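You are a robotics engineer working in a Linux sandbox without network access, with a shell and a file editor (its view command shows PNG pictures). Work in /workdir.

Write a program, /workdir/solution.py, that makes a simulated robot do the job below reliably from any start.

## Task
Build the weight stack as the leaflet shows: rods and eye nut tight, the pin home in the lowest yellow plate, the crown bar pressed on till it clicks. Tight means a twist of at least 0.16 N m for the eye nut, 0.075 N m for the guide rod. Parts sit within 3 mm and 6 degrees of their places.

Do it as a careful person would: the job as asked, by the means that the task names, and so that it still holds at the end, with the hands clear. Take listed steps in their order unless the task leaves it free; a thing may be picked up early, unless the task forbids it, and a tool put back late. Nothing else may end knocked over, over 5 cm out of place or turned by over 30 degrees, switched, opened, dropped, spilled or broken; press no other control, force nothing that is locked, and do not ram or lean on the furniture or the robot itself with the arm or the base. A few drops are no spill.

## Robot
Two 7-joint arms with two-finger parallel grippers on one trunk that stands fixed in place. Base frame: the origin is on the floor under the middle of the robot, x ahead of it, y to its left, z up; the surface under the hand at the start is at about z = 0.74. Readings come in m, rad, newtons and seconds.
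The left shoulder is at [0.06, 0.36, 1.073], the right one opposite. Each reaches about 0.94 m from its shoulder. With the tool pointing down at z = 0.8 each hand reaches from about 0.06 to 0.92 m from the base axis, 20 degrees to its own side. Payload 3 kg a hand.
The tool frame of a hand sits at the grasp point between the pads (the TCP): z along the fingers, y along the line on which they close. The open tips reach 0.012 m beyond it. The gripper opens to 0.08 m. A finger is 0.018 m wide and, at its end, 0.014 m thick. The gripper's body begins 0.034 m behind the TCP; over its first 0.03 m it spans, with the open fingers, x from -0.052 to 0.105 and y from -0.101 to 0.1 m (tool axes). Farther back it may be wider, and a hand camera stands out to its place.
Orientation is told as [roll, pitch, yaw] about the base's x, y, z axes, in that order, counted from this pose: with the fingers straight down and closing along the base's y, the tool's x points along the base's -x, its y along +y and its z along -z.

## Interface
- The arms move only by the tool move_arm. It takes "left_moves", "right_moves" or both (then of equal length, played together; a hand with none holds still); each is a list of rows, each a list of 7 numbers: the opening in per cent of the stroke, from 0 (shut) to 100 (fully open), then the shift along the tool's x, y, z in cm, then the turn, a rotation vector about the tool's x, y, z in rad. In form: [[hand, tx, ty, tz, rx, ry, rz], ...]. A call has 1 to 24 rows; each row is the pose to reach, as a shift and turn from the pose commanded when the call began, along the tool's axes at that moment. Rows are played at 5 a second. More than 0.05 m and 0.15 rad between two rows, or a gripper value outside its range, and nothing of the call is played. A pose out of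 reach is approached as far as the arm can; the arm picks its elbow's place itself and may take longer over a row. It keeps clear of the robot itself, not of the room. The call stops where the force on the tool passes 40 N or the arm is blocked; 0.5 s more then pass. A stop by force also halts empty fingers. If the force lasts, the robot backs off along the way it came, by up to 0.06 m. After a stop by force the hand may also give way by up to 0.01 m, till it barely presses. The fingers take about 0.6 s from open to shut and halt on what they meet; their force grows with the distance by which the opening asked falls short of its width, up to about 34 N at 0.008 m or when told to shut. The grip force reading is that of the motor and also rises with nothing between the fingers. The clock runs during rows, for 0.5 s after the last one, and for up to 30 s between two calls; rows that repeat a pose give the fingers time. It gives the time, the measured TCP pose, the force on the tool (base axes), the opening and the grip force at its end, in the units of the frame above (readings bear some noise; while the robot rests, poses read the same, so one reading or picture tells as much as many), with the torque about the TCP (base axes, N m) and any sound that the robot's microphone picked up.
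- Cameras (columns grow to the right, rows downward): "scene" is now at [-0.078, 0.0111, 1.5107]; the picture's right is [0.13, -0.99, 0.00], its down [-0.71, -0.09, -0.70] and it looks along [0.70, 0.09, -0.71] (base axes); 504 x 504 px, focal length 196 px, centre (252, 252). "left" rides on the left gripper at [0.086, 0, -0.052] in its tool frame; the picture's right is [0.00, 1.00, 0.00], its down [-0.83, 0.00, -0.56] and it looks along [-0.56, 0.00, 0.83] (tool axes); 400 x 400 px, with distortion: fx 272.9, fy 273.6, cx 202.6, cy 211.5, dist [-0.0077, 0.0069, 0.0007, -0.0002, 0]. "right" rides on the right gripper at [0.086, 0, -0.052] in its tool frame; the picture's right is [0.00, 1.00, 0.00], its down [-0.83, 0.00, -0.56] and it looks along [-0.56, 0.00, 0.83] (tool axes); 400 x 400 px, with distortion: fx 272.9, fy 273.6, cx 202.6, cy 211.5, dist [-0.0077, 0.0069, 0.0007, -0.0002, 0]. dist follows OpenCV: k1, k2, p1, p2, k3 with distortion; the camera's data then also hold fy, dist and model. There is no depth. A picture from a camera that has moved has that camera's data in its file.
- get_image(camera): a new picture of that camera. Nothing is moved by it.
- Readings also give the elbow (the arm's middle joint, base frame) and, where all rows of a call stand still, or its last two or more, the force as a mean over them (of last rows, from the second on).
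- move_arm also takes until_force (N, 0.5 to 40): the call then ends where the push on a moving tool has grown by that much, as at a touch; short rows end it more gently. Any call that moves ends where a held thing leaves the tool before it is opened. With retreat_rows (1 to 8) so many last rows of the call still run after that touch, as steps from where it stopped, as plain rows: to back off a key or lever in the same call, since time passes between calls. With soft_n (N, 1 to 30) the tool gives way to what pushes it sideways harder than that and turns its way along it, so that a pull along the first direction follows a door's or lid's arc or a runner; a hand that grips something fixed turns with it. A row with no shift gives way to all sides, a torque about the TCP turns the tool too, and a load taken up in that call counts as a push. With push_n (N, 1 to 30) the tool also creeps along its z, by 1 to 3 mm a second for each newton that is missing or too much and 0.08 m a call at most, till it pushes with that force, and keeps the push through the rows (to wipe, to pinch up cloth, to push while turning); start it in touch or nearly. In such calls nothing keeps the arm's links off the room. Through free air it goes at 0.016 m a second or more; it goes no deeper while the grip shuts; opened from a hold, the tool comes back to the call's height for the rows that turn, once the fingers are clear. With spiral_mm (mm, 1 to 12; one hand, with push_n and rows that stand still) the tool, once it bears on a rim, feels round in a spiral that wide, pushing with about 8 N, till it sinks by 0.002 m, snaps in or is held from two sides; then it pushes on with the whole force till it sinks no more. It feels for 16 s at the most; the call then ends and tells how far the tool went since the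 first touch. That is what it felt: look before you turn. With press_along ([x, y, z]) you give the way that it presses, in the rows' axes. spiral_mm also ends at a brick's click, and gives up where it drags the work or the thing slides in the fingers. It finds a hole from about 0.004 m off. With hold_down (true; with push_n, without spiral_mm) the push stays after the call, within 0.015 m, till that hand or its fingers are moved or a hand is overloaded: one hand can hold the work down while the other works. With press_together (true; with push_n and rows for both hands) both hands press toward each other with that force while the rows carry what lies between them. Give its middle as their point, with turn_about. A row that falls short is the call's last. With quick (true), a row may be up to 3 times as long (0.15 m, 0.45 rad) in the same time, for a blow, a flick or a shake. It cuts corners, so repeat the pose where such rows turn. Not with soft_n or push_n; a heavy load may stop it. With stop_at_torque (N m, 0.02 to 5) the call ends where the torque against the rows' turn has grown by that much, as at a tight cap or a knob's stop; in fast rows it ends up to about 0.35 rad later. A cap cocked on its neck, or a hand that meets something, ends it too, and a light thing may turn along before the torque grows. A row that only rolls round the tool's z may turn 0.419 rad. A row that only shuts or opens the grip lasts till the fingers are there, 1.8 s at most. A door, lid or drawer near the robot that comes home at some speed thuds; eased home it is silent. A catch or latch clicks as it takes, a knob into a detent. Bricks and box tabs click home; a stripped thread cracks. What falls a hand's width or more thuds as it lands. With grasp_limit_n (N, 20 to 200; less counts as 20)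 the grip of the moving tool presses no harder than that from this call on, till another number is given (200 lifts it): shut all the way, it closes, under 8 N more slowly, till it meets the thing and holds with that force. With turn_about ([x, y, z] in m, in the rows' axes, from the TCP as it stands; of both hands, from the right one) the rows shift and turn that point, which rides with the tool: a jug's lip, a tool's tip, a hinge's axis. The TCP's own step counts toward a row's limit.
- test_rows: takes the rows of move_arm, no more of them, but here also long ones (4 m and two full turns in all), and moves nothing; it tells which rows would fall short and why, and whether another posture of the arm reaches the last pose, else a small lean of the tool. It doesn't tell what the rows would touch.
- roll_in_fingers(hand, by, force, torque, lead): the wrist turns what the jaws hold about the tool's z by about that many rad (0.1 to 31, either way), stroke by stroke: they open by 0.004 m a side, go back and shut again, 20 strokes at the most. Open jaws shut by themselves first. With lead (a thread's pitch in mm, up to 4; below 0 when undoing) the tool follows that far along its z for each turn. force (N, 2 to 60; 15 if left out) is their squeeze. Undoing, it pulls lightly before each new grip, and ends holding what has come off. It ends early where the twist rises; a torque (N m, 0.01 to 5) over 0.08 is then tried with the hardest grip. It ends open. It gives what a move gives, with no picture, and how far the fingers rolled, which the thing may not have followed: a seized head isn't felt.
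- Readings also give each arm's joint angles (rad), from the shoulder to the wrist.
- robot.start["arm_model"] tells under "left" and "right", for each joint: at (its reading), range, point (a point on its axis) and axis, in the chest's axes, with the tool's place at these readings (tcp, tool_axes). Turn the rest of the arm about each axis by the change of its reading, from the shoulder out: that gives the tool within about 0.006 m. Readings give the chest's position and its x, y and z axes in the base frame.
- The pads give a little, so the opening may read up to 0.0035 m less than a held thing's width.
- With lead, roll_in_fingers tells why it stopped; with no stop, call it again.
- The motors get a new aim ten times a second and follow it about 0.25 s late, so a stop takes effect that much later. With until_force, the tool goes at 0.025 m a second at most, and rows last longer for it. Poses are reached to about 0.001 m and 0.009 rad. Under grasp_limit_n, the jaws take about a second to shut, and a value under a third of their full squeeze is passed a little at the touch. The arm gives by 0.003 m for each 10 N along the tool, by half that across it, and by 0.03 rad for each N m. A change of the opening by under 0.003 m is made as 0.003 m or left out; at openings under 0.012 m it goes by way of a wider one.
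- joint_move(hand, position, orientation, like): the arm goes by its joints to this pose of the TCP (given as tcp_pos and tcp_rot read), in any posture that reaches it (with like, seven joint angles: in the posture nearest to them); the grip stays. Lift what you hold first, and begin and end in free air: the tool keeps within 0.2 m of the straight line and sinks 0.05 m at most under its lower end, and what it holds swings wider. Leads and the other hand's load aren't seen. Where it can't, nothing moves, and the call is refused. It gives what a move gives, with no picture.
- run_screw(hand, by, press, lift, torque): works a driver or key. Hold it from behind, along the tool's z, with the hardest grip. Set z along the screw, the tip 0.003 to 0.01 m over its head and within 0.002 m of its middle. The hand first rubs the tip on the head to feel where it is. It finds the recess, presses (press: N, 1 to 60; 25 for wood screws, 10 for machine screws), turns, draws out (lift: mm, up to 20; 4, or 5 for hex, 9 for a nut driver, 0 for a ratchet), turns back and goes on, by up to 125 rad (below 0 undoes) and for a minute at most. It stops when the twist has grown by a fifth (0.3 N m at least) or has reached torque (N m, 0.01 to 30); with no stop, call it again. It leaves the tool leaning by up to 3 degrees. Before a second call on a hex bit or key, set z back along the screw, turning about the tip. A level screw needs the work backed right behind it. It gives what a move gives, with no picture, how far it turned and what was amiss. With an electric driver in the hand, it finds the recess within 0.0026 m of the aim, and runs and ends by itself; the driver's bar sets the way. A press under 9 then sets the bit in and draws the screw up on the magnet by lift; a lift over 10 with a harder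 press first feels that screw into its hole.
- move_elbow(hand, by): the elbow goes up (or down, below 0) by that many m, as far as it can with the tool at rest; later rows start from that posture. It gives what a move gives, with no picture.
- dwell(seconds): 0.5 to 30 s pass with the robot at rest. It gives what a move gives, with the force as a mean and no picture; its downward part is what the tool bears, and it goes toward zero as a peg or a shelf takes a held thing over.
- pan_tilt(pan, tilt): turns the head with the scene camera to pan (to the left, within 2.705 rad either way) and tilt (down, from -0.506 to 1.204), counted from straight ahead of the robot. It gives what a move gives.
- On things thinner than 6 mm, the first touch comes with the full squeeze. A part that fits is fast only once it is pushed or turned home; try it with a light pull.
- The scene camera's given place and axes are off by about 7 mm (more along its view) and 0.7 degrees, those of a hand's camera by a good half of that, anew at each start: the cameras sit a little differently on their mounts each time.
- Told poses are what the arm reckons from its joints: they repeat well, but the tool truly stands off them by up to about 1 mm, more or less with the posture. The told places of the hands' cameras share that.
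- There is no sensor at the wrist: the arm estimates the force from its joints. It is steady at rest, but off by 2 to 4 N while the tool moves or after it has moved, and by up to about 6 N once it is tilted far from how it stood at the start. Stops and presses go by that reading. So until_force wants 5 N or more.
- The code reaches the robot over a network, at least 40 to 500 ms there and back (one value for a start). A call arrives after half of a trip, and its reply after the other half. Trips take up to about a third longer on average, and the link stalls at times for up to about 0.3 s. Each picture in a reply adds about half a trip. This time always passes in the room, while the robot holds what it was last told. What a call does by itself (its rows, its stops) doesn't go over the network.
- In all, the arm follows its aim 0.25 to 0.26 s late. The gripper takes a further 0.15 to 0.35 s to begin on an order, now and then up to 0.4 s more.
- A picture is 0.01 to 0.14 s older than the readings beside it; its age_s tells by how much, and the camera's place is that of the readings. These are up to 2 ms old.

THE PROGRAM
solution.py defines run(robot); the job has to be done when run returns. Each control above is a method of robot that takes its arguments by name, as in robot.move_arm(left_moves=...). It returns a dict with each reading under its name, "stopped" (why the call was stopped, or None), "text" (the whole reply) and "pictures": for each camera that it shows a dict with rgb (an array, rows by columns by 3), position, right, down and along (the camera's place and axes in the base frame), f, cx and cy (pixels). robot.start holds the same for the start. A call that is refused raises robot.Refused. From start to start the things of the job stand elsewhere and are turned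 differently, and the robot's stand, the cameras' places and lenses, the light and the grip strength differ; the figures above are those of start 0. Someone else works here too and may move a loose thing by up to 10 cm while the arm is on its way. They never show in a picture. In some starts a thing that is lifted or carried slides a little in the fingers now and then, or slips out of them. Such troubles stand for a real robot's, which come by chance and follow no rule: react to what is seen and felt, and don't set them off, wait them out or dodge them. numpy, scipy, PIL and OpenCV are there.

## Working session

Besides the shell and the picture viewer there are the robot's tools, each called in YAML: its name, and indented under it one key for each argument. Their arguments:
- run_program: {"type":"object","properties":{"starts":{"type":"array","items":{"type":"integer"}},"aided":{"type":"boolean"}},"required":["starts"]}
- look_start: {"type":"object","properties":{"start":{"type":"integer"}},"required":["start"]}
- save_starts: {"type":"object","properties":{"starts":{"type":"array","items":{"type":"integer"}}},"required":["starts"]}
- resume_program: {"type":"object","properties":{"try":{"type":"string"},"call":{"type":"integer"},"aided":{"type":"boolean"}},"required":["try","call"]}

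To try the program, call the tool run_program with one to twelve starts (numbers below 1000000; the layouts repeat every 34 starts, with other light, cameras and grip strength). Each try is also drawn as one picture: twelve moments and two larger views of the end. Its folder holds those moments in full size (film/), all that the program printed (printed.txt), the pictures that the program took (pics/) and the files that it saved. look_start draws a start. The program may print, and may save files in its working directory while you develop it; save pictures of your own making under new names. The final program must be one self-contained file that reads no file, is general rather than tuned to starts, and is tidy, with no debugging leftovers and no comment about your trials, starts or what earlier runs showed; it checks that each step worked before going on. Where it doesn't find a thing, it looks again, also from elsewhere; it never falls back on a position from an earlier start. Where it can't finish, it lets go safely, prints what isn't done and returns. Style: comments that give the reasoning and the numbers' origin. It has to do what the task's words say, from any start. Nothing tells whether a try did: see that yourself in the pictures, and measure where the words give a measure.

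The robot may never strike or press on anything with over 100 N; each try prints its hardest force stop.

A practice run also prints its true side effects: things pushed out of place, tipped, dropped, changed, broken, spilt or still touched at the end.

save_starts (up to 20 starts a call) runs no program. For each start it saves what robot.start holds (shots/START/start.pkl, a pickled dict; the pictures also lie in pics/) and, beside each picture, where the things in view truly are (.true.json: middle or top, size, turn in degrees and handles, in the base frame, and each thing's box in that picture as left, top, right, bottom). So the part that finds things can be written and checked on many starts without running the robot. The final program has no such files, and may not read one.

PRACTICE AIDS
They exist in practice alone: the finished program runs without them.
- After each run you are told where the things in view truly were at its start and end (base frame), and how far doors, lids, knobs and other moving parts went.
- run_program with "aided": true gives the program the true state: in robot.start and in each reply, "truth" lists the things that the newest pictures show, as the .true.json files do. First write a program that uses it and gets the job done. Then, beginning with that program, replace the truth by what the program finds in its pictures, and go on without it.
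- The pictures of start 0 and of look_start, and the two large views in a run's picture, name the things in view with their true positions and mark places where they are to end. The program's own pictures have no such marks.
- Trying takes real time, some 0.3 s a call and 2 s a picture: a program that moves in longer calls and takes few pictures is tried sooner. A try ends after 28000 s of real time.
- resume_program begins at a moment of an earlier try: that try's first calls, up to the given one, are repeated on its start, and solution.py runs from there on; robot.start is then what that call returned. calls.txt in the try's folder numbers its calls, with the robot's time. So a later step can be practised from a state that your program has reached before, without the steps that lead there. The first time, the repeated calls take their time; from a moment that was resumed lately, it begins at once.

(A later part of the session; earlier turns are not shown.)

run_program:
  starts: [0,2,4,6,7,8,10,13,21,22,30,31]

```text
start 0: the program ran to its end; ended at 2175 s after 1047 calls; force stops 0; side effects: none; picture: runs/038_start0/film.png
truly, at the start (base frame, m): red stack plate middle [0.884, 0.419, 0.746], turned 112.0 degrees; red stack plate middle [0.566, -0.106, 0.746], turned -3.0 degrees; red stack plate middle [0.573, 0.593, 0.746], turned 106.0 degrees; red stack plate middle [0.725, -0.1, 0.746], turned -91.0 degrees; yellow stack plate middle [0.602, -0.044, 0.746], turned 2.0 degrees; yellow stack plate middle [0.497, 0.41, 0.746], turned -160.0 degrees; yellow stack plate middle [0.574, -0.264, 0.746], turned -159.0 degrees; green stack plate middle [0.892, 0.577, 0.746], turned 33.0 degrees; green stack plate middle [0.587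, -0.176, 0.746], turned -3.0 degrees; green stack plate middle [0.696, 0.326, 0.746], turned 58.0 degrees; head plate middle [0.745, -0.245, 0.82], turned -90.0 degrees; selector pin middle [0.72, 0.197, 0.751], turned -70.0 degrees; rubber buffer middle [0.82, 0.283, 0.747], turned 45.0 degrees; rubber buffer middle [0.786, 0.181, 0.747], turned -82.0 degrees; rubber buffer middle [0.794, 0.346, 0.747], turned -66.0 degrees; rubber buffer middle [0.825, -0.088, 0.747], turned -178.0 degrees
truly, at the end (base frame, m): red stack plate middle [0.609, 0.111, 0.814], turned -90.0 degrees; red stack plate middle [0.608, 0.111, 0.778], turned -89.0 degrees; red stack plate middle [0.609, 0.111, 0.802], turned -89.0 degrees; red stack plate middle [0.608, 0.111, 0.79], turned 91.0 degrees; yellow stack plate middle [0.609, 0.111, 0.826], turned 91.0 degrees; yellow stack plate middle [0.609, 0.111, 0.838], turned 91.0 degrees; yellow stack plate middle [0.609, 0.111, 0.85], turned -89.0 degrees; green stack plate middle [0.609, 0.111, 0.886], turned -89.0 degrees; green stack plate middle [0.609, 0.11, 0.862], turned -89.0 degrees; green stack plate middle [0.609, 0.111, 0.874], turned -89.0 degrees; head plate middle [0.609, 0.111, 0.842], turned -90.0 degrees; selector pin middle [0.599, 0.11, 0.825], turned -89.0 degrees; rubber buffer middle [0.608, 0.156, 0.765], turned -71.0 degrees; rubber buffer middle [0.609, 0.066, 0.765], turned 75.0 degrees; rubber buffer middle [0.609, 0.156, 0.913], turned -125.0 degrees; rubber buffer middle [0.61, 0.066, 0.913], turned -86.0 degrees
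truly, parts that move: light switch rocker turns from -7 (shut) to 7 (open) degrees: 7 at the start, 7 to 7 on the way, 7 at the end
buffer: left arm: stopped in row 3 (left hand): the held thing left the tool; the commanded pose is now the measured one; trying again
done 1047 calls 2174.9 s

start 2: the program ran to its end; ended at 2089 s after 1072 calls; force stops 1, the hardest at 78 N; side effects: gs eye is still touched; picture: runs/038_start2/film.png
truly, at the start (base frame, m): red stack plate middle [0.8, 0.296, 0.746], turned 136.0 degrees; red stack plate middle [0.574, -0.266, 0.746], turned -3.0 degrees; red stack plate middle [0.411, 0.153, 0.746], turned -53.0 degrees; red stack plate middle [0.687, -0.249, 0.746], turned -93.0 degrees; yellow stack plate middle [0.565, -0.19, 0.746], turned 1.0 degrees; yellow stack plate middle [0.548, 0.279, 0.746], turned -13.0 degrees; yellow stack plate middle [0.494, -0.423, 0.746], turned 27.0 degrees; green stack plate middle [0.579, 0.192, 0.746], turned 1.0 degrees; green stack plate middle [0.575, -0.329, 0.746], turned -4.0 degrees; green stack plate middle [0.696, 0.153, 0.746], turned -80.0 degrees; head plate middle [0.695, -0.395, 0.82], turned -90.0 degrees; selector pin middle [0.611, 0.137, 0.751], turned -79.0 degrees; rubber buffer middle [0.407, -0.049, 0.747], turned -36.0 degrees; rubber buffer middle [0.763, 0.408, 0.747], turned 95.0 degrees; rubber buffer middle [0.677, -0.077, 0.747], turned -126.0 degrees; rubber buffer middle [0.894, -0.343, 0.747], turned 9.0 degrees
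truly, at the end (base frame, m): red stack plate middle [0.56, -0.039, 0.814], turned 90.0 degrees; red stack plate middle [0.56, -0.04, 0.778], turned 90.0 degrees; red stack plate middle [0.56, -0.04, 0.79], turned 90.0 degrees; red stack plate middle [0.56, -0.04, 0.802], turned 90.0 degrees; yellow stack plate middle [0.561, -0.04, 0.826], turned -90.0 degrees; yellow stack plate middle [0.56, -0.039, 0.838], turned 90.0 degrees; yellow stack plate middle [0.56, -0.039, 0.85], turned -90.0 degrees; green stack plate middle [0.56, -0.04, 0.862], turned -90.0 degrees; green stack plate middle [0.56, -0.04, 0.874], turned 90.0 degrees; green stack plate middle [0.56, -0.04, 0.886], turned -90.0 degrees; head plate middle [0.56, -0.04, 0.842], turned -90.0 degrees; selector pin middle [0.55, -0.041, 0.825], turned 92.0 degrees; rubber buffer middle [0.56, 0.005, 0.765], turned 55.0 degrees; rubber buffer middle [0.56, -0.085, 0.765], turned -12.0 degrees; eye nut middle [0.432, 0.006, 1.021], turned 176.0 degrees; crown bar middle [0.356, 0.025, 0.746], turned -135.0 degrees
clearing the site: right arm: stopped in row 15 (right hand): the held thing left the tool; the commanded pose is now the measured one; trying again
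red: right arm: stopped in row 4 (right hand): the force on the tool passed its limit at 78 N (the readings are from after the stop); the commanded pose is now the measured one; trying again
red: the stack is not seen where it stood; trying again
green: the stack is not seen where it stood; trying again
green: the stack is not seen where it stood; trying again
green: the stack is not seen where it stood; trying again
green: left arm: stopped in row 6 (left hand): the held thing left the tool; the commanded pose is now the measured one; trying again
nut: no clear way for the left arm; trying again
nut: no place to lay down the nut; trying again
nut: no place to lay down the nut; trying again
nut: no place to lay down the nut; trying again
nut: no place to lay down the nut; trying again
nut: no place to lay down the nut; trying again
nut: no place to lay down the nut; trying again
nut: no place to lay down the nut; trying again
nut: no place to lay down the nut; trying again
nut: no place to lay down the nut; trying again
FAILED Hopeless('the nut could not be put in its place')
clearing the hands: no place to lay down the nut
clearing the hands: no place to lay down the nut
clearing the hands: no place to lay down the nut

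start 4: the program ran to its end; ended at 2451 s after 1075 calls; force stops 0; side effects: none; picture: runs/038_start4/film.png
truly, at the start (base frame, m): red stack plate middle [0.415, 0.179, 0.746], turned 90.0 degrees; red stack plate middle [0.572, -0.168, 0.746], turned 1.0 degrees; red stack plate middle [0.563, 0.545, 0.746], turned -111.0 degrees; red stack plate middle [0.675, -0.139, 0.746], turned -92.0 degrees; yellow stack plate middle [0.571, -0.084, 0.746], turned 0.0 degrees; yellow stack plate middle [0.564, 0.31, 0.746], turned -48.0 degrees; yellow stack plate middle [0.374, -0.259, 0.746], turned 163.0 degrees; green stack plate middle [0.725, 0.267, 0.746], turned -82.0 degrees; green stack plate middle [0.572, -0.267, 0.746], turned 13.0 degrees; green stack plate middle [0.863, 0.42, 0.746], turned -48.0 degrees; head plate middle [0.695, -0.295, 0.82], turned -90.0 degrees; selector pin middle [0.68, 0.161, 0.751], turned -67.0 degrees; rubber buffer middle [0.75, 0.02, 0.747], turned -122.0 degrees; rubber buffer middle [0.435, 0.283, 0.747], turned 128.0 degrees; rubber buffer middle [0.745, -0.069, 0.747], turned -159.0 degrees; rubber buffer middle [0.816, -0.218, 0.747], turned -17.0 degrees
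truly, at the end (base frame, m): red stack plate middle [0.56, 0.06, 0.778], turned 90.0 degrees; red stack plate middle [0.56, 0.06, 0.79], turned 90.0 degrees; red stack plate middle [0.56, 0.061, 0.814], turned 90.0 degrees; red stack plate middle [0.56, 0.06, 0.802], turned 90.0 degrees; yellow stack plate middle [0.56, 0.06, 0.826], turned 90.0 degrees; yellow stack plate middle [0.56, 0.06, 0.838], turned -90.0 degrees; yellow stack plate middle [0.56, 0.06, 0.85], turned -90.0 degrees; green stack plate middle [0.56, 0.061, 0.862], turned 90.0 degrees; green stack plate middle [0.56, 0.06, 0.874], turned 90.0 degrees; green stack plate middle [0.56, 0.06, 0.886], turned -91.0 degrees; head plate middle [0.56, 0.061, 0.842], turned -91.0 degrees; selector pin middle [0.55, 0.059, 0.825], turned -89.0 degrees; rubber buffer middle [0.56, 0.015, 0.913], turned 150.0 degrees; rubber buffer middle [0.56, 0.105, 0.765], turned 38.0 degrees; rubber buffer middle [0.56, 0.015, 0.765], turned -68.0 degrees; rubber buffer middle [0.56, 0.105, 0.913], turned 27.0 degrees
buffer: the right hand does not hold the buffer as it should; trying again
buffer: the right hand does not hold the buffer as it should; trying again
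buffer: the right hand does not hold the buffer as it should; trying again
done 1075 calls 2450.9 s

start 6: the program ran to its end; ended at 1652 s after 710 calls; force stops 0; side effects: none; picture: runs/038_start6/film.png
truly, at the start (base frame, m): red stack plate middle [0.61, 0.255, 0.746], turned -4.0 degrees; red stack plate middle [0.618, -0.107, 0.746], turned 1.0 degrees; red stack plate middle [0.558, 0.516, 0.746], turned 150.0 degrees; red stack plate middle [0.756, -0.042, 0.746], turned -92.0 degrees; yellow stack plate middle [0.572, -0.039, 0.746], turned -5.0 degrees; yellow stack plate middle [0.566, 0.406, 0.746], turned -1.0 degrees; yellow stack plate middle [0.628, -0.291, 0.746], turned 175.0 degrees; green stack plate middle [0.585, 0.329, 0.746], turned -16.0 degrees; green stack plate middle [0.627, -0.191, 0.746], turned 19.0 degrees; green stack plate middle [0.737, 0.321, 0.746], turned 0.0 degrees; head plate middle [0.745, -0.245, 0.82], turned -90.0 degrees; selector pin middle [0.728, 0.111, 0.751], turned -105.0 degrees; rubber buffer middle [0.816, -0.018, 0.747], turned -75.0 degrees; rubber buffer middle [0.464, 0.084, 0.747], turned -65.0 degrees; rubber buffer middle [0.828, -0.141, 0.747], turned 115.0 degrees; eye nut middle [0.819, -0.23, 0.748], turned -117.0 degrees
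truly, at the end (base frame, m): red stack plate middle [0.609, 0.11, 0.778], turned 90.0 degrees; red stack plate middle [0.61, 0.11, 0.802], turned 90.0 degrees; red stack plate middle [0.61, 0.111, 0.814], turned 90.0 degrees; red stack plate middle [0.61, 0.11, 0.79], turned -90.0 degrees; yellow stack plate middle [0.61, 0.11, 0.826], turned -90.0 degrees; yellow stack plate middle [0.61, 0.111, 0.838], turned -90.0 degrees; yellow stack plate middle [0.628, -0.291, 0.746], turned 175.0 degrees; green stack plate middle [0.585, 0.329, 0.746], turned -16.0 degrees; green stack plate middle [0.627, -0.191, 0.746], turned 19.0 degrees; green stack plate middle [0.737, 0.321, 0.746], turned 0.0 degrees; head plate middle [0.745, -0.245, 0.82], turned -90.0 degrees; selector pin middle [0.448, 0.214, 0.751], turned 46.0 degrees; rubber buffer middle [0.891, 0.393, 0.747], turned 44.0 degrees; eye nut middle [0.819, -0.23, 0.748], turned -117.0 degrees; crown bar middle [0.411, -0.022, 0.746], turned 90.0 degrees; guide rod middle [0.61, 0.156, 0.869], turned -174.0 degrees
truly, parts that move: light switch rocker turns from -7 (shut) to 7 (open) degrees: 7 at the start, 7 to 7 on the way, 7 at the end
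buffer: the left hand does not hold the buffer as it should; trying again
buffer: the left hand does not hold the buffer as it should; trying again
FAILED Hopeless('no yellow can be found')

start 7: the program ran to its end; ended at 2307 s after 1061 calls; force stops 0; side effects: none; picture: runs/038_start7/film.png
truly, at the start (base frame, m): red stack plate middle [0.604, 0.059, 0.746], turned -11.0 degrees; red stack plate middle [0.588, -0.305, 0.746], turned -4.0 degrees; red stack plate middle [0.567, 0.347, 0.746], turned 149.0 degrees; red stack plate middle [0.719, -0.273, 0.746], turned -93.0 degrees; yellow stack plate middle [0.583, -0.236, 0.746], turned 4.0 degrees; yellow stack plate middle [0.597, 0.228, 0.746], turned 8.0 degrees; yellow stack plate middle [0.573, -0.468, 0.746], turned -29.0 degrees; green stack plate middle [0.564, 0.152, 0.746], turned 4.0 degrees; green stack plate middle [0.579, -0.383, 0.746], turned 0.0 degrees; green stack plate middle [0.789, 0.393, 0.746], turned 163.0 degrees; head plate middle [0.745, -0.445, 0.82], turned -90.0 degrees; selector pin middle [0.778, -0.08, 0.751], turned -74.0 degrees; rubber buffer middle [0.848, 0.267, 0.747], turned -8.0 degrees; rubber buffer middle [0.685, 0.135, 0.747], turned 12.0 degrees; rubber buffer middle [0.786, -0.281, 0.747], turned -42.0 degrees; rubber buffer middle [0.772, 0.091, 0.747], turned 53.0 degrees
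truly, at the end (base frame, m): red stack plate middle [0.61, -0.09, 0.778], turned 90.0 degrees; red stack plate middle [0.61, -0.09, 0.802], turned -90.0 degrees; red stack plate middle [0.61, -0.09, 0.814], turned 90.0 degrees; red stack plate middle [0.61, -0.09, 0.79], turned 90.0 degrees; yellow stack plate middle [0.61, -0.09, 0.826], turned 90.0 degrees; yellow stack plate middle [0.61, -0.09, 0.838], turned -90.0 degrees; yellow stack plate middle [0.61, -0.09, 0.85], turned -90.0 degrees; green stack plate middle [0.609, -0.09, 0.862], turned -90.0 degrees; green stack plate middle [0.609, -0.09, 0.874], turned 90.0 degrees; green stack plate middle [0.61, -0.09, 0.886], turned -90.0 degrees; head plate middle [0.61, -0.09, 0.842], turned -91.0 degrees; selector pin middle [0.6, -0.089, 0.825], turned -89.0 degrees; rubber buffer middle [0.61, -0.045, 0.913], turned 113.0 degrees; rubber buffer middle [0.61, -0.134, 0.765], turned -74.0 degrees; rubber buffer middle [0.609, -0.135, 0.913], turned 48.0 degrees; rubber buffer middle [0.61, -0.045, 0.765], turned -35.0 degrees
done 1061 calls 2306.9 s

start 8: the program ran to its end; ended at 1835 s after 822 calls; force stops 0; side effects: gs eye is still touched; picture: runs/038_start8/film.png
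truly, at the start (base frame, m): red stack plate middle [0.577, 0.259, 0.746], turned 6.0 degrees; red stack plate middle [0.61, -0.115, 0.746], turned 1.0 degrees; red stack plate middle [0.5, 0.43, 0.746], turned -65.0 degrees; red stack plate middle [0.813, -0.02, 0.746], turned -91.0 degrees; yellow stack plate middle [0.688, -0.041, 0.746], turned -11.0 degrees; yellow stack plate middle [0.638, 0.544, 0.746], turned 173.0 degrees; yellow stack plate middle [0.428, -0.216, 0.746], turned -20.0 degrees; green stack plate middle [0.578, 0.319, 0.746], turned -1.0 degrees; green stack plate middle [0.588, -0.173, 0.746], turned 2.0 degrees; green stack plate middle [0.752, 0.305, 0.746], turned -101.0 degrees; head plate middle [0.745, -0.245, 0.82], turned -90.0 degrees; selector pin middle [0.721, 0.197, 0.751], turned -83.0 degrees; rubber buffer middle [0.489, 0.05, 0.747], turned 18.0 degrees; rubber buffer middle [0.839, 0.433, 0.747], turned 91.0 degrees; rubber buffer middle [0.853, -0.135, 0.747], turned 96.0 degrees; eye nut middle [0.661, -0.262, 0.748], turned -66.0 degrees
truly, at the end (base frame, m): red stack plate middle [0.61, 0.109, 0.778], turned -90.0 degrees; red stack plate middle [0.61, 0.109, 0.802], turned 91.0 degrees; red stack plate middle [0.611, 0.109, 0.814], turned 90.0 degrees; red stack plate middle [0.611, 0.11, 0.79], turned 90.0 degrees; yellow stack plate middle [0.61, 0.109, 0.826], turned -90.0 degrees; yellow stack plate middle [0.611, 0.11, 0.85], turned 90.0 degrees; yellow stack plate middle [0.61, 0.109, 0.838], turned 90.0 degrees; green stack plate middle [0.611, 0.109, 0.862], turned -90.0 degrees; green stack plate middle [0.61, 0.109, 0.886], turned 90.0 degrees; green stack plate middle [0.611, 0.11, 0.874],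 turned 90.0 degrees; head plate middle [0.61, 0.109, 0.842], turned -90.0 degrees; selector pin middle [0.601, 0.109, 0.825], turned -89.0 degrees; rubber buffer middle [0.839, 0.433, 0.747], turned 91.0 degrees; rubber buffer middle [0.61, 0.155, 0.765], turned 134.0 degrees; rubber buffer middle [0.864, -0.218, 0.747], turned 24.0 degrees; eye nut middle [0.475, 0.055, 1.024], turned 34.0 degrees
nut: the right hand does not hold the nut as it should; trying again
nut: no place to lay down the nut; trying again
nut: no place to lay down the nut; trying again
nut: no place to lay down the nut; trying again
nut: no place to lay down the nut; trying again
nut: no place to lay down the nut; trying again
nut: no place to lay down the nut; trying again
nut: no place to lay down the nut; trying again
nut: no place to lay down the nut; trying again
nut: no place to lay down the nut; trying again
FAILED Hopeless('the nut could not be put in its place')
clearing the hands: no place to lay down the nut
clearing the hands: no place to lay down the nut
clearing the hands: no place to lay down the nut

start 10: the program ran to its end; ended at 2347 s after 1174 calls; force stops 0; side effects: none; picture: runs/038_start10/film.png
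truly, at the start (base frame, m): red stack plate middle [0.609, 0.391, 0.746], turned -83.0 degrees; red stack plate middle [0.567, -0.148, 0.746], turned 1.0 degrees; red stack plate middle [0.785, 0.367, 0.746], turned 90.0 degrees; red stack plate middle [0.68, -0.145, 0.746], turned -90.0 degrees; yellow stack plate middle [0.546, -0.086, 0.746], turned 8.0 degrees; yellow stack plate middle [0.434, 0.315, 0.746], turned -63.0 degrees; yellow stack plate middle [0.539, -0.312, 0.746], turned -177.0 degrees; green stack plate middle [0.57, 0.246, 0.746], turned 15.0 degrees; green stack plate middle [0.529, -0.245, 0.746], turned 174.0 degrees; green stack plate middle [0.685, 0.252, 0.746], turned -91.0 degrees; head plate middle [0.695, -0.295, 0.82], turned -90.0 degrees; selector pin middle [0.705, 0.129, 0.751], turned -99.0 degrees; rubber buffer middle [0.78, -0.087, 0.747], turned -19.0 degrees; rubber buffer middle [0.773, 0.214, 0.747], turned -132.0 degrees; rubber buffer middle [0.429, 0.084, 0.747], turned -13.0 degrees; rubber buffer middle [0.747, -0.205, 0.747], turned 171.0 degrees
truly, at the end (base frame, m): red stack plate middle [0.562, 0.059, 0.802], turned 91.0 degrees; red stack plate middle [0.562, 0.059, 0.778], turned 91.0 degrees; red stack plate middle [0.562, 0.058, 0.814], turned -89.0 degrees; red stack plate middle [0.562, 0.059, 0.79], turned 91.0 degrees; yellow stack plate middle [0.562, 0.058, 0.826], turned 91.0 degrees; yellow stack plate middle [0.562, 0.059, 0.838], turned -89.0 degrees; yellow stack plate middle [0.562, 0.059, 0.85], turned 91.0 degrees; green stack plate middle [0.562, 0.059, 0.862], turned -89.0 degrees; green stack plate middle [0.562, 0.058, 0.874], turned 91.0 degrees; green stack plate middle [0.562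, 0.059, 0.886], turned 91.0 degrees; head plate middle [0.562, 0.058, 0.842], turned -89.0 degrees; selector pin middle [0.552, 0.058, 0.825], turned 88.0 degrees; rubber buffer middle [0.561, 0.104, 0.765], turned 71.0 degrees; rubber buffer middle [0.563, 0.014, 0.913], turned 140.0 degrees; rubber buffer middle [0.563, 0.014, 0.765], turned -102.0 degrees; rubber buffer middle [0.561, 0.103, 0.913], turned -99.0 degrees
buffer: the right hand does not hold the buffer as it should; trying again
red: left arm: stopped in row 3 (left hand): the held thing left the tool; the commanded pose is now the measured one; trying again
green: left arm: stopped in row 7 (left hand): the held thing left the tool; the commanded pose is now the measured one; trying again
nut: the nut's thread has not caught; trying again
done 1174 calls 2347.3 s

start 13: the program ran to its end; ended at 1376 s after 571 calls; force stops 0; side effects: none; picture: runs/038_start13/film.png
truly, at the start (base frame, m): red stack plate middle [0.49, 0.328, 0.746], turned 14.0 degrees; red stack plate middle [0.579, -0.172, 0.746], turned 9.0 degrees; red stack plate middle [0.593, 0.424, 0.746], turned -4.0 degrees; red stack plate middle [0.772, -0.138, 0.746], turned -92.0 degrees; yellow stack plate middle [0.647, -0.102, 0.746], turned -7.0 degrees; yellow stack plate middle [0.924, 0.416, 0.746], turned -86.0 degrees; yellow stack plate middle [0.879, -0.23, 0.746], turned 95.0 degrees; green stack plate middle [0.771, 0.257, 0.746], turned -1.0 degrees; green stack plate middle [0.542, -0.289, 0.746], turned -95.0 degrees; green stack plate middle [0.793, 0.548, 0.746], turned 11.0 degrees; head plate middle [0.795, -0.295, 0.82], turned -90.0 degrees; selector pin middle [0.775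, 0.132, 0.751], turned -60.0 degrees; rubber buffer middle [0.52, 0.213, 0.747], turned -30.0 degrees; rubber buffer middle [0.837, -0.052, 0.747], turned -90.0 degrees; rubber buffer middle [0.652, 0.227, 0.747], turned -87.0 degrees; rubber buffer middle [0.718, -0.312, 0.747], turned 93.0 degrees
truly, at the end (base frame, m): red stack plate middle [0.657, 0.06, 0.802], turned -89.0 degrees; red stack plate middle [0.658, 0.061, 0.778], turned 92.0 degrees; red stack plate middle [0.657, 0.06, 0.814], turned 91.0 degrees; red stack plate middle [0.658, 0.061, 0.79], turned -88.0 degrees; yellow stack plate middle [0.658, 0.061, 0.826], turned -88.0 degrees; yellow stack plate middle [0.924, 0.416, 0.746], turned -86.0 degrees; yellow stack plate middle [0.657, 0.061, 0.838], turned 92.0 degrees; green stack plate middle [0.771, 0.257, 0.746], turned -1.0 degrees; green stack plate middle [0.542, -0.289, 0.746], turned -95.0 degrees; green stack plate middle [0.793, 0.548, 0.746], turned 11.0 degrees; head plate middle [0.795, -0.294, 0.82], turned -59.0 degrees; selector pin middle [0.552, 0.164, 0.751], turned -45.0 degrees; rubber buffer middle [0.837, -0.052, 0.747], turned -90.0 degrees; rubber buffer middle [0.718, -0.312, 0.747], turned 93.0 degrees; eye nut middle [0.539, -0.025, 0.763], turned 180.0 degrees; crown bar middle [0.688, 0.326, 0.746], turned 179.0 degrees
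FAILED IndexError('too many indices for array: array is 0-dimensional, but 1 were indexed')

start 21: the program ran to its end; ended at 2204 s after 1084 calls; force stops 0; side effects: none; picture: runs/038_start21/film.png
truly, at the start (base frame, m): red stack plate middle [0.661, 0.159, 0.746], turned 0.0 degrees; red stack plate middle [0.516, -0.088, 0.746], turned -16.0 degrees; red stack plate middle [0.576, 0.442, 0.746], turned -85.0 degrees; red stack plate middle [0.885, -0.35, 0.746], turned -123.0 degrees; yellow stack plate middle [0.657, -0.188, 0.746], turned -5.0 degrees; yellow stack plate middle [0.888, 0.357, 0.746], turned 79.0 degrees; yellow stack plate middle [0.668, -0.358, 0.746], turned 152.0 degrees; green stack plate middle [0.472, 0.253, 0.746], turned 117.0 degrees; green stack plate middle [0.642, -0.257, 0.746], turned 4.0 degrees; green stack plate middle [0.683, 0.286, 0.746], turned -80.0 degrees; head plate middle [0.795, -0.345, 0.82], turned -90.0 degrees; selector pin middle [0.763, 0.06, 0.751], turned -101.0 degrees; rubber buffer middle [0.778, -0.205, 0.747], turned 117.0 degrees; rubber buffer middle [0.813, 0.152, 0.747], turned -175.0 degrees; rubber buffer middle [0.781, 0.215, 0.747], turned -135.0 degrees; rubber buffer middle [0.782, -0.145, 0.747], turned -133.0 degrees
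truly, at the end (base frame, m): red stack plate middle [0.659, 0.01, 0.79], turned -90.0 degrees; red stack plate middle [0.659, 0.01, 0.778], turned -90.0 degrees; red stack plate middle [0.66, 0.01, 0.802], turned 90.0 degrees; red stack plate middle [0.659, 0.009, 0.814], turned -90.0 degrees; yellow stack plate middle [0.659, 0.01, 0.826], turned -90.0 degrees; yellow stack plate middle [0.659, 0.009, 0.85], turned -90.0 degrees; yellow stack plate middle [0.659, 0.009, 0.838], turned 90.0 degrees; green stack plate middle [0.659, 0.01, 0.886], turned 90.0 degrees; green stack plate middle [0.66, 0.01, 0.862], turned 90.0 degrees; green stack plate middle [0.66, 0.01, 0.874], turned 90.0 degrees; head plate middle [0.659, 0.009, 0.842], turned -89.0 degrees; selector pin middle [0.65, 0.009, 0.825], turned -91.0 degrees; rubber buffer middle [0.659, 0.055, 0.913], turned -152.0 degrees; rubber buffer middle [0.659, 0.055, 0.765], turned 50.0 degrees; rubber buffer middle [0.66, -0.035, 0.913], turned 135.0 degrees; rubber buffer middle [0.66, -0.036, 0.765], turned -23.0 degrees
done 1084 calls 2204.2 s

start 22: the program ran to its end; ended at 3558 s after 1444 calls; force stops 0; side effects: none; picture: runs/038_start22/film.png
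truly, at the start (base frame, m): red stack plate middle [0.618, 0.278, 0.746], turned -6.0 degrees; red stack plate middle [0.56, -0.108, 0.746], turned -3.0 degrees; red stack plate middle [0.94, 0.422, 0.746], turned -135.0 degrees; red stack plate middle [0.733, -0.043, 0.746], turned 110.0 degrees; yellow stack plate middle [0.568, -0.047, 0.746], turned 5.0 degrees; yellow stack plate middle [0.521, 0.429, 0.746], turned 114.0 degrees; yellow stack plate middle [0.416, -0.15, 0.746], turned 125.0 degrees; green stack plate middle [0.857, 0.523, 0.746], turned -179.0 degrees; green stack plate middle [0.592, -0.217, 0.746], turned 18.0 degrees; green stack plate middle [0.737, 0.314, 0.746], turned -92.0 degrees; head plate middle [0.745, -0.245, 0.82], turned -90.0 degrees; selector pin middle [0.747, 0.21, 0.751], turned -89.0 degrees; rubber buffer middle [0.801, 0.3, 0.747], turned -124.0 degrees; rubber buffer middle [0.681, 0.431, 0.747], turned 73.0 degrees; rubber buffer middle [0.813, -0.038, 0.747], turned 67.0 degrees; rubber buffer middle [0.818, -0.162, 0.747], turned -65.0 degrees
truly, at the end (base frame, m): red stack plate middle [0.614, 0.113, 0.778], turned 93.0 degrees; red stack plate middle [0.614, 0.113, 0.802], turned -87.0 degrees; red stack plate middle [0.614, 0.113, 0.814], turned 93.0 degrees; red stack plate middle [0.614, 0.113, 0.79], turned 93.0 degrees; yellow stack plate middle [0.614, 0.113, 0.826], turned 93.0 degrees; yellow stack plate middle [0.614, 0.114, 0.85], turned -87.0 degrees; yellow stack plate middle [0.614, 0.113, 0.838], turned -87.0 degrees; green stack plate middle [0.614, 0.113, 0.886], turned 93.0 degrees; green stack plate middle [0.614, 0.113, 0.874], turned 93.0 degrees; green stack plate middle [0.614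, 0.113, 0.862], turned 93.0 degrees; head plate middle [0.614, 0.114, 0.842], turned -87.0 degrees; selector pin middle [0.604, 0.112, 0.825], turned 93.0 degrees; rubber buffer middle [0.616, 0.069, 0.765], turned 152.0 degrees; rubber buffer middle [0.612, 0.158, 0.913], turned -19.0 degrees; rubber buffer middle [0.612, 0.158, 0.765], turned 135.0 degrees; rubber buffer middle [0.617, 0.068, 0.913], turned 5.0 degrees
buffer: the buffer does not find its hole; trying again
buffer: the right hand does not hold the buffer as it should; trying again
buffer: the right hand does not hold the buffer as it should; trying again
red: left arm: stopped in row 3 (left hand): the held thing left the tool; the commanded pose is now the measured one; trying again
nut: the right hand does not hold the buffer as it should; trying again
nut: right arm: stopped in row 4 (right hand): the held thing left the tool; the commanded pose is now the measured one; trying again
nut: the nut's thread has not caught; trying again
done 1444 calls 3557.8 s

start 30: the program ran to its end; ended at 1190 s after 524 calls; force stops 0; side effects: none; picture: runs/038_start30/film.png
truly, at the start (base frame, m): red stack plate middle [0.607, 0.149, 0.746], turned 0.0 degrees; red stack plate middle [0.625, -0.202, 0.746], turned 4.0 degrees; red stack plate middle [0.697, 0.459, 0.746], turned -74.0 degrees; red stack plate middle [0.819, -0.176, 0.746], turned -60.0 degrees; yellow stack plate middle [0.68, -0.142, 0.746], turned -3.0 degrees; yellow stack plate middle [0.556, 0.315, 0.746], turned 92.0 degrees; yellow stack plate middle [0.941, -0.302, 0.746], turned -46.0 degrees; green stack plate middle [0.716, 0.237, 0.746], turned -1.0 degrees; green stack plate middle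 [0.595, -0.367, 0.746], turned -8.0 degrees; green stack plate middle [0.913, 0.32, 0.746], turned -31.0 degrees; head plate middle [0.795, -0.345, 0.82], turned -90.0 degrees; selector pin middle [0.737, 0.187, 0.751], turned -96.0 degrees; rubber buffer middle [0.673, 0.339, 0.747], turned 32.0 degrees; rubber buffer middle [0.905, 0.431, 0.747], turned -42.0 degrees; rubber buffer middle [0.843, 0.166, 0.747], turned -31.0 degrees; rubber buffer middle [0.472, -0.274, 0.747], turned 165.0 degrees
truly, at the end (base frame, m): red stack plate middle [0.652, 0.007, 0.778], turned -95.0 degrees; red stack plate middle [0.652, 0.007, 0.79], turned 86.0 degrees; red stack plate middle [0.697, 0.459, 0.746], turned -74.0 degrees; red stack plate middle [0.656, 0.009, 0.986], turned 92.0 degrees; yellow stack plate middle [0.538, -0.101, 0.746], turned 135.0 degrees; yellow stack plate middle [0.556, 0.315, 0.746], turned 92.0 degrees; yellow stack plate middle [0.941, -0.302, 0.746], turned -46.0 degrees; green stack plate middle [0.488, 0.225, 0.746], turned 90.0 degrees; green stack plate middle [0.595, -0.367, 0.746], turned -8.0 degrees; green stack plate middle [0.913, 0.32, 0.746], turned -31.0 degrees; head plate middle [0.795, -0.345, 0.82], turned -90.0 degrees; selector pin middle [0.645, 0.275, 0.751], turned 89.0 degrees; rubber buffer middle [0.656, 0.052, 0.765], turned -63.0 degrees; rubber buffer middle [0.649, -0.037, 0.765], turned -80.0 degrees; rubber buffer middle [0.472, -0.274, 0.747], turned 165.0 degrees; eye nut middle [0.513, 0.085, 0.748], turned 1.0 degrees
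rod: left arm: stopped in row 4 (left hand): the held thing left the tool; the commanded pose is now the measured one; trying again
red: the stack is not seen where it stood; trying again
red: right arm: stopped in row 3 (right hand): the held thing left the tool; the commanded pose is now the measured one; trying again
red: the stack is not seen where it stood; trying again
red: the red does not find its hole; trying again
red: no clear view of the stack; trying again
red: no clear view of the stack; trying again
red: no clear view of the stack; trying again
red: no clear view of the stack; trying again
red: no clear view of the stack; trying again
red: no clear view of the stack; trying again
FAILED Hopeless('the red could not be put in its place')

start 31: the program ran to its end; ended at 681 s after 314 calls; force stops 1, the hardest at 48 N; side effects: gs rod1 is still touched; picture: runs/038_start31/film.png
truly, at the start (base frame, m): red stack plate middle [0.654, 0.208, 0.746], turned -1.0 degrees; red stack plate middle [0.627, -0.188, 0.746], turned -1.0 degrees; red stack plate middle [0.593, 0.518, 0.746], turned -42.0 degrees; red stack plate middle [0.785, -0.098, 0.746], turned -84.0 degrees; yellow stack plate middle [0.674, -0.12, 0.746], turned -1.0 degrees; yellow stack plate middle [0.611, 0.365, 0.746], turned -160.0 degrees; yellow stack plate middle [0.58, -0.281, 0.746], turned -5.0 degrees; green stack plate middle [0.602, 0.28, 0.746], turned 11.0 degrees; green stack plate middle [0.921, -0.356, 0.746], turned 99.0 degrees; green stack plate middle [0.85, 0.216, 0.746], turned -87.0 degrees; head plate middle [0.795, -0.295, 0.82], turned -90.0 degrees; selector pin middle [0.769, 0.213, 0.751], turned -112.0 degrees; rubber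 buffer middle [0.514, 0.069, 0.747], turned 137.0 degrees; rubber buffer middle [0.862, 0.342, 0.747], turned 112.0 degrees; rubber buffer middle [0.767, 0.141, 0.747], turned -7.0 degrees; rubber buffer middle [0.877, -0.203, 0.747], turned -65.0 degrees
truly, at the end (base frame, m): red stack plate middle [0.513, 0.201, 0.746], turned 0.0 degrees; red stack plate middle [0.627, -0.188, 0.746], turned -1.0 degrees; red stack plate middle [0.593, 0.518, 0.746], turned -42.0 degrees; red stack plate middle [0.763, -0.103, 0.746], turned -83.0 degrees; yellow stack plate middle [0.674, -0.12, 0.746], turned -1.0 degrees; yellow stack plate middle [0.611, 0.365, 0.746], turned -160.0 degrees; yellow stack plate middle [0.58, -0.281, 0.746], turned -5.0 degrees; green stack plate middle [0.602, 0.28, 0.746], turned 11.0 degrees; green stack plate middle [0.921, -0.356, 0.746], turned 99.0 degrees; green stack plate middle [0.439, 0.049, 0.746], turned 135.0 degrees; head plate middle [0.795, -0.295, 0.82], turned -90.0 degrees; selector pin middle [0.769, 0.213, 0.751], turned -112.0 degrees; rubber buffer middle [0.514, 0.069, 0.747], turned 137.0 degrees; rubber buffer middle [0.862, 0.342, 0.747], turned 112.0 degrees; rubber buffer middle [0.767, 0.141, 0.747], turned -7.0 degrees; rubber buffer middle [0.877, -0.203, 0.747], turned -65.0 degrees
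clearing the site: left arm: stopped in row 12 (left hand): the force on the tool passed its limit at 48 N (the readings are from after the stop); the commanded pose is now the measured one; trying again
rod: the stack is not seen where it stood; trying again
rod: no clear way for the left arm; trying again
rod: no clear way for the left arm; trying again
rod: no clear way for the left arm; trying again
rod: no clear way for the left arm; trying again
rod: no clear way for the left arm; trying again
rod: no clear way for the left arm; trying again
rod: no clear way for the left arm; trying again
rod: no clear way for the left arm; trying again
rod: no clear way for the left arm; trying again
FAILED Hopeless('the rod could not be put in its place')
clearing the hands: the rod does not find its hole
clearing the hands: the rod does not find its hole
clearing the hands: the rod does not find its hole
```

```bash
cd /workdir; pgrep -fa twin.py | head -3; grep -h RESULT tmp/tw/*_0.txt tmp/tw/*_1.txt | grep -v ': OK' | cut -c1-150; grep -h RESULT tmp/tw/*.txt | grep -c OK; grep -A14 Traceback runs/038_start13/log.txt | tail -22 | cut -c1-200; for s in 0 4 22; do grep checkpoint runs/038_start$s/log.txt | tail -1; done
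```

```text
RESULT 35_0 seed 0: FAIL step 15 Hopeless('no pin can be reached') cpu 31 {'calls': 585, 'looks': 131}
RESULT 35_22 seed 0: FAIL step 7 Hopeless('the red could not be put in its place') cpu 19 {'calls': 292, 'looks': 67}
RESULT 37_16 seed 0: FAIL step 10 Hopeless('no yellow can be reached') cpu 51 {'calls': 462, 'looks': 101}
RESULT w12 seed 0: FAIL step 7 Hopeless('no red can be reached') cpu 15 {'calls': 209, 'looks': 47}
RESULT w17 seed 0: FAIL step 14 Hopeless('no head can be reached') cpu 19 {'calls': 362, 'looks': 73}
RESULT w24 seed 0: FAIL step 7 Hopeless('no red can be reached') cpu 17 {'calls': 237, 'looks': 54}
RESULT w32 seed 0: FAIL step 14 Hopeless('no head can be reached') cpu 13 {'calls': 384, 'looks': 81}
RESULT w3 seed 0: FAIL step 14 Hopeless('no head can be reached') cpu 16 {'calls': 378, 'looks': 78}
RESULT w5 seed 0: FAIL step 14 Hopeless('no head can be reached') cpu 18 {'calls': 390, 'looks': 83}
RESULT w9 seed 0: FAIL step 14 Hopeless('no head can be reached') cpu 24 {'calls': 402, 'looks': 83}
RESULT 35_21 seed 1: FAIL step 14 Hopeless('the head could not be put in its place') cpu 71 {'calls': 666, 'looks': 160}
RESULT 35_22 seed 1: FAIL step 7 Hopeless('the red could not be put in its place') cpu 26 {'calls': 384, 'looks': 108}
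RESULT 35_30 seed 1: FAIL step 14 Hopeless('the head could not be put in its place') cpu 68 {'calls': 671, 'looks': 155}
RESULT 35_6 seed 1: FAIL step 14 Hopeless('no head can be reached') cpu 14 {'calls': 405, 'looks': 89}
RESULT 37_19 seed 1: FAIL step 10 Hopeless('no yellow can be reached') cpu 23 {'calls': 383, 'looks': 99}
RESULT 37_20 seed 1: FAIL step 14 Hopeless('the head could not be put in its place') cpu 50 {'calls': 606, 'looks': 143}
RESULT 37_23 seed 1: FAIL step 7 Hopeless('no red can be reached') cpu 11 {'calls': 245, 'looks': 58}
RESULT w12 seed 1: FAIL step 7 Hopeless('no red can be reached') cpu 44 {'calls': 257, 'looks': 64}
RESULT w17 seed 1: FAIL step 14 Hopeless('no head can be reached') cpu 14 {'calls': 413, 'looks': 92}
RESULT w24 seed 1: FAIL step 7 Hopeless('no red can be reached') cpu 16 {'calls': 261, 'looks': 63}
RESULT w32 seed 1: FAIL step 1 Hopeless('the rod could not be put in its place') cpu 101 {'calls': 137, 'looks': 33}
RESULT w3 seed 1: FAIL step 1 Hopeless('the rod could not be put in its place') cpu 92 {'calls': 136, 'looks': 34}
RESULT w5 seed 1: FAIL step 14 Hopeless('no head can be reached') cpu 14 {'calls': 422, 'looks': 93}
RESULT w9 seed 1: FAIL step 1 Hopeless('the rod could not be put in its place') cpu 70 {'calls': 218, 'looks': 57}
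40
[571 1376s v100] Traceback (most recent call last):
  File "solution.py", line 2946, in run
    if k>=k0 and k<STOP: LOG('--- step',k,s[0]); b.step(*s); b.keep_pin_home(); checkpoint(b,k+1)
                                                 ~~~~~~^^^^
  File "solution.py", line 2796, in step
    arm = self.fetch(kind, goal)
  File "solution.py", line 2208, in fetch
    if not any(self.shift_part(thing) for thing in parts) and not self.set_head_aside(parts):
           ~~~^^^^^^^^^^^^^^^^^^^^^^^^^^^^^^^^^^^^^^^^^^^
  File "solution.py", line 2208, in <genexpr>
    if not any(self.shift_part(thing) for thing in parts) and not self.set_head_aside(parts):
               ~~~~~~~~~~~~~~~^^^^^^^
  File "solution.py", line 2152, in shift_part
    plan = plan_drag(self.arms, thing, self.around(thing), self.kit)
  File "solution.py", line 1629, in plan_drag
[1044 2171s v148] === checkpoint 22 call 1044 cpu 47 q3 0.122 -0.19
[1072 2445s v146] === checkpoint 22 call 1072 cpu 53 q3 0.183 0.414
[1441 3553s v211] === checkpoint 22 call 1441 cpu 95 q3 0.182 -0.19
```

```bash
cd /workdir && cat src/c_vision.py
```

```text
# ----------------------------------------------------------------------------------------------
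# Pictures, and fitting the drawn edges of a part to them
# ----------------------------------------------------------------------------------------------
MOUNT = pose((0.0864, 0, -0.0521), rot((-0.4676, -0.4676, 1.5196)))  # a hand's camera in its tool frame


class View:
    """A hand camera's picture and pose; `fix` corrects the told pose for the mount's error."""

    def __init__(self, picture, opening, bias, fix):
        self.rgb = np.ascontiguousarray(picture["rgb"])
        self.img = cv2.GaussianBlur(self.rgb.astype(np.float32), (0, 0), 0.6)
        axes = np.column_stack([picture["right"], picture["down"], picture["along"]])
        self.told = pose(picture["position"] + bias, Rotation.from_matrix(axes).as_matrix())
        self.cam, self.tool = self.told @ fix, self.told @ inv(MOUNT)
        self.opening = opening
        self.wood, self.classes = None, None
        self.f = np.array([picture["f"], picture.get("fy", picture["f"])], float)
        self.c = np.array([picture["cx"], picture["cy"]], float)
        self.dist = np.array(picture.get("dist", np.zeros(5)), float)
        self.size = np.array(self.rgb.shape[1::-1])

    @property
    def eye(self):
        return self.cam[:3, 3]

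    def project(self, points, cam=None):
        cam = self.cam if cam is None else cam
        q = (np.asarray(points, float) - cam[:3, 3]) @ cam[:3, :3]
        depth = np.maximum(q[..., 2], 1e-3)
        x, y = np.clip(q[..., 0] / depth, -3, 3), np.clip(q[..., 1] / depth, -3, 3)
        k1, k2, p1, p2, k3 = self.dist
        r2 = np.minimum(x * x + y * y, 2.0)
        radial = 1 + r2 * (k1 + r2 * (k2 + r2 * k3))
        u = x * radial + 2 * p1 * x * y + p2 * (r2 + 2 * x * x)
        v = y * radial + p1 * (r2 + 2 * y * y) + 2 * p2 * x * y
        return np.stack([u, v], -1) * self.f + self.c

    def inside(self, uv, margin=2):
        return ((uv >= margin) & (uv <= self.size - 1 - margin)).all(-1)

    def sample(self, uv, img=None):
        """Bilinear samples at any array of pixel places."""
        img = self.img if img is None else img
        points = uv.reshape(-1, 2).astype(np.float32)
        rows = np.pad(points, ((0, -len(points) % 256), (0, 0))).reshape(-1, 256, 2)
        out = cv2.remap(img, rows, None, cv2.INTER_LINEAR, borderMode=cv2.BORDER_REPLICATE)
        return out.reshape(-1, *img.shape[2:])[:len(points)].reshape(uv.shape[:-1] + img.shape[2:])

    def rays(self, uv):
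        q = (np.asarray(uv, float) - self.c) / self.f
        k1, k2 = self.dist[:2]
        r2 = (q * q).sum(-1, keepdims=True)
        q = q / (1 + r2 * (k1 + r2 * k2))
        return unit(np.concatenate([q, np.ones_like(r2)], -1) @ self.cam[:3, :3].T)

    def on_level(self, uv, z):
        d = self.rays(uv)
        return self.eye + d * ((z - self.eye[2]) / np.minimum(d[..., 2], -1e-3))[..., None]

    def fingers(self):
        return [s.moved(self.tool) for s in finger_solids(self.opening)]

    def sees(self, points, solids=()):
        seen = self.inside(self.project(points), 4)
        seen &= (points - self.eye) @ self.cam[:3, 2] > 0.02
        for solid in self.fingers() + list(solids):
            seen &= ~solid.hides(self.eye, points, 1.5 * MM)
        return seen


def finger_solids(opening):
    """Each finger as its pad and the slanting shank behind it, in the tool's frame."""
    out = []
    for s in (-1, 1):
        out.append(box((0.018, 0.014, 0.021), (0, s * (opening / 2 + 0.007), 0.0015)))
        out.append(box((0.020, 0.024, 0.028), (0, s * (opening / 2 + 0.0155), -0.022)))
    return out


def visible_edges(part, T, view, solids=()):
    edges = part.edges(apply(inv(T), view.eye))
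    eye = apply(inv(T), view.eye)
    keep = view.sees(apply(T, edges[:, :3]), solids)
    if len(part.solids) > 1:
        for solid in part.solids:
            keep &= ~solid.hides(eye, edges[:, :3], -0.7 * MM) | (np.abs(solid.distance(edges[:, :3])) < 0.8 * MM)
    return edges[keep]


def edge_places(view, T, edges):
    """Where the edges fall in the picture, and their unit normals there."""
    uv = view.project(apply(T, edges[:, :3]))
    along = unit(view.project(apply(T, edges[:, :3] + 1e-4 * edges[:, 3:6])) - uv)
    return uv, np.stack([-along[:, 1], along[:, 0]], -1)


def contrast(a, b):
    """Colour difference, relative to the brightness so that shade and sun count alike."""
    return np.linalg.norm(a - b, axis=-1) / np.sqrt((a + b).mean(-1) / 2 + 20) / 11


def find_edges(view, uv, normal, reach):
    """The offset along each normal to the best edge within reach (pixels), and its strength."""
    steps = np.arange(-np.ceil(reach * 2) - 3, np.ceil(reach * 2) + 4) / 2
    along = np.stack([normal[:, 1], -normal[:, 0]], -1)
    at = uv[:, None] + steps[None, :, None] * normal[:, None]
    profile = sum(view.sample(at + k * along[:, None]) for k in (-0.8, 0, 0.8)) / 3
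    slope = np.linalg.norm(profile[:, 4:] - profile[:, :-4], axis=-1)
    strength = contrast(profile[:, 4:], profile[:, :-4])[:, 1:-1]
    before, here, after = slope[:, :-2], slope[:, 1:-1], slope[:, 2:]
    offsets = steps[3:-3]
    peak = (here >= before) & (here > after)
    score = peak * np.sqrt(strength) * np.exp(-0.5 * (offsets / reach) ** 2)
    i, k = np.arange(len(uv)), score.argmax(1)
    bend = np.minimum(before[i, k] - 2 * here[i, k] + after[i, k], -1e-6)
    fine = np.clip(0.25 * (before[i, k] - after[i, k]) / bend, -0.25, 0.25)
    return offsets[k] + fine, strength[i, k] * peak[i, k]


class Match:
    """The edges of one part, found in one picture near where the pose T puts them."""

    def __init__(self, part, T, view, reach, solids=()):
        self.view = view
        self.edges = visible_edges(part, T, view, solids)
        self.count = len(self.edges)
        uv, self.normal = edge_places(view, T, self.edges) if self.count else (np.zeros((0, 2)),) * 2
        offset, strength = find_edges(view, uv, self.normal, reach) if self.count else (np.zeros(0),) * 2
        self.found = uv + offset[:, None] * self.normal
        self.weight = self.edges[:, 6] * np.clip((strength - 0.03) / 0.12, 0, 1)
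        self.hits = float((self.edges[:, 6] * (np.abs(offset) < 1.0) * (strength > 0.06)).sum())
        self.total = float(self.edges[:, 6].sum())

    def misfit(self, T, cam=None):
        return ((self.view.project(apply(T, self.edges[:, :3]), cam) - self.found) * self.normal).sum(-1)


def solve(misfit, weight, x, sigma, scale, rounds=3):
    """Gauss-Newton on pixel misfits with a Cauchy loss; each unknown has a prior 0 +- sigma."""
    x = np.array(x, float)
    for _ in range(rounds):
        r = misfit(x)
        J = np.column_stack([(misfit(x + 1e-5 * e) - r) / 1e-5 for e in np.eye(len(x))])
        w = weight / (1 + (r / scale) ** 2)
        prior = (0.5 / np.asarray(sigma)) ** 2  # an edge is good to about half a pixel
        H = J.T @ (J * w[:, None]) + np.diag(prior)
        x -= np.linalg.solve(H, J.T @ (w * r) + prior * x)
    return x, 0.25 * np.linalg.inv(H)


class Fit:
    """A fitted pose, the share of the part's edges found there, and the spread of the unknowns."""

    def __init__(self, T, share=0.0, count=0, spread=None):
        self.T, self.share, self.count, self.spread = T, share, count, spread


def fit(part, T0, views, sigma, reaches=(6, 4, 2.5, 1.5, 1.5), solids=()):
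    """Refine the pose T0 along those of its own six axes whose sigma is not 0."""
    sigma = np.array(sigma, float)
    free = np.flatnonzero(sigma)
    x, spread = np.zeros(len(free)), np.full(6, np.inf)

    def place(x):
        d = np.zeros(6)
        d[free] = x
        return nudge(T0, d)

    def misfit(x):
        T = place(x)
        return np.concatenate([m.misfit(T) for m in matches])

    for reach in reaches:
        matches = [Match(part, place(x), v, reach, solids) for v in views]
        weight = np.concatenate([m.weight for m in matches] + [[]])
        if len(weight) < 8:
            return Fit(T0, spread=spread)
        x, cov = solve(misfit, weight, x, sigma[free], reach / 3)
    spread = np.zeros(6)
    spread[free] = np.sqrt(np.diag(cov))
    share = sum(m.hits for m in matches) / sum(m.total for m in matches)
    return Fit(place(x), share, len(weight), spread)


def close_fit(part, T0, views, sigma, doubt, solids=()):
    """The same for a part that may be `doubt` off, however large that is in these pictures."""
    pixels = doubt * max(v.f[0] / norm(v.eye - T0[:3, 3]) for v in views)
    return fit(part, T0, views, sigma, [max(1.5, pixels * k) for k in (1, 0.7, 0.45, 0.3, 0.2, 0)], solids)


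def best_poses(part, T0, poses, view, solids=()):
    """These poses, all near T0, ranked by how well the part's edges then lie on the picture's."""
    edges = visible_edges(part, T0, view, solids)
    if len(edges) < 8:
        return [T0]
    edges = edges[::max(1, len(edges) // 120)]
    _, normal = edge_places(view, T0, edges)
    uv = view.project(edges[:, :3] @ poses[:, :3, :3].transpose(0, 2, 1) + poses[:, None, :3, 3])
    strength = contrast(view.sample(uv + 1.5 * normal), view.sample(uv - 1.5 * normal))
    return poses[np.argsort(-(np.sqrt(np.minimum(strength, 0.6)) * view.inside(uv) * edges[:, 6]).sum(1))]


def search(part, T0, view, axes, solids=()):
    """The same for the poses on a grid round T0, given as {axis: offsets}."""
    grid = np.zeros((int(np.prod([len(a) for a in axes.values()])), 6))
    grid[:, list(axes)] = list(itertools.product(*axes.values()))
    poses = np.tile(HERE, (len(grid), 1, 1))
    poses[:, :3, :3], poses[:, :3, 3] = Rotation.from_rotvec(grid[:, 3:]).as_matrix(), grid[:, :3]
    return best_poses(part, T0, T0 @ poses, view, solids)


def span(half, step):
    n = int(np.ceil(half / step))
    return np.arange(-n, n + 1) * step


def calibrate(views, base):
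    """The error of a hand camera's mount, and the base plate's pose, from views of it all round.

    A wrong mount moves the plate differently in each view, which tells the two apart.
    """
    near = {0: span(0.014, 1.5 * MM), 1: span(0.014, 1.5 * MM)}
    for view in views:
        view.cam = view.told
    alone = [fit(BASE, search(BASE, base, v, near)[0], [v], [0.01] * 3 + [0.02] * 3) for v in views]
    good = [(v, f.T) for v, f in zip(views, alone) if f.share > 0.5]
    if len(good) < 4:
        return None

    def place(x):
        return nudge(base, (*x[6:9], 0, 0, x[9]))

    def disagreement(x):
        gaps = [inv(place(x)) @ nudge(v.told, x[:6]) @ inv(v.told) @ T - HERE for v, T in good]
        return np.concatenate([(gap[:3] * (100, 100, 100, 1000)).ravel() for gap in gaps])

    def misfit(x):
        return np.concatenate([m.misfit(place(x), nudge(m.view.told, x[:6])) for m in matches])

    sigma = [0.01] * 8 + [0.3 * MM, 0.03]  # the table's height is known
    x, _ = solve(disagreement, np.ones(12 * len(good)), np.zeros(10), sigma, 1.0, 8)
    for reach in (4, 3, 2, 1.5, 1.5):
        for view in views:
            view.cam = nudge(view.told, x[:6])
        matches = [Match(BASE, place(x), v, reach) for v in views]
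        x, _ = solve(misfit, np.concatenate([m.weight for m in matches]), x, sigma, reach / 3)
    return nudge(HERE, x[:6]), Fit(place(x), sum(m.hits for m in matches) / sum(m.total for m in matches))
```

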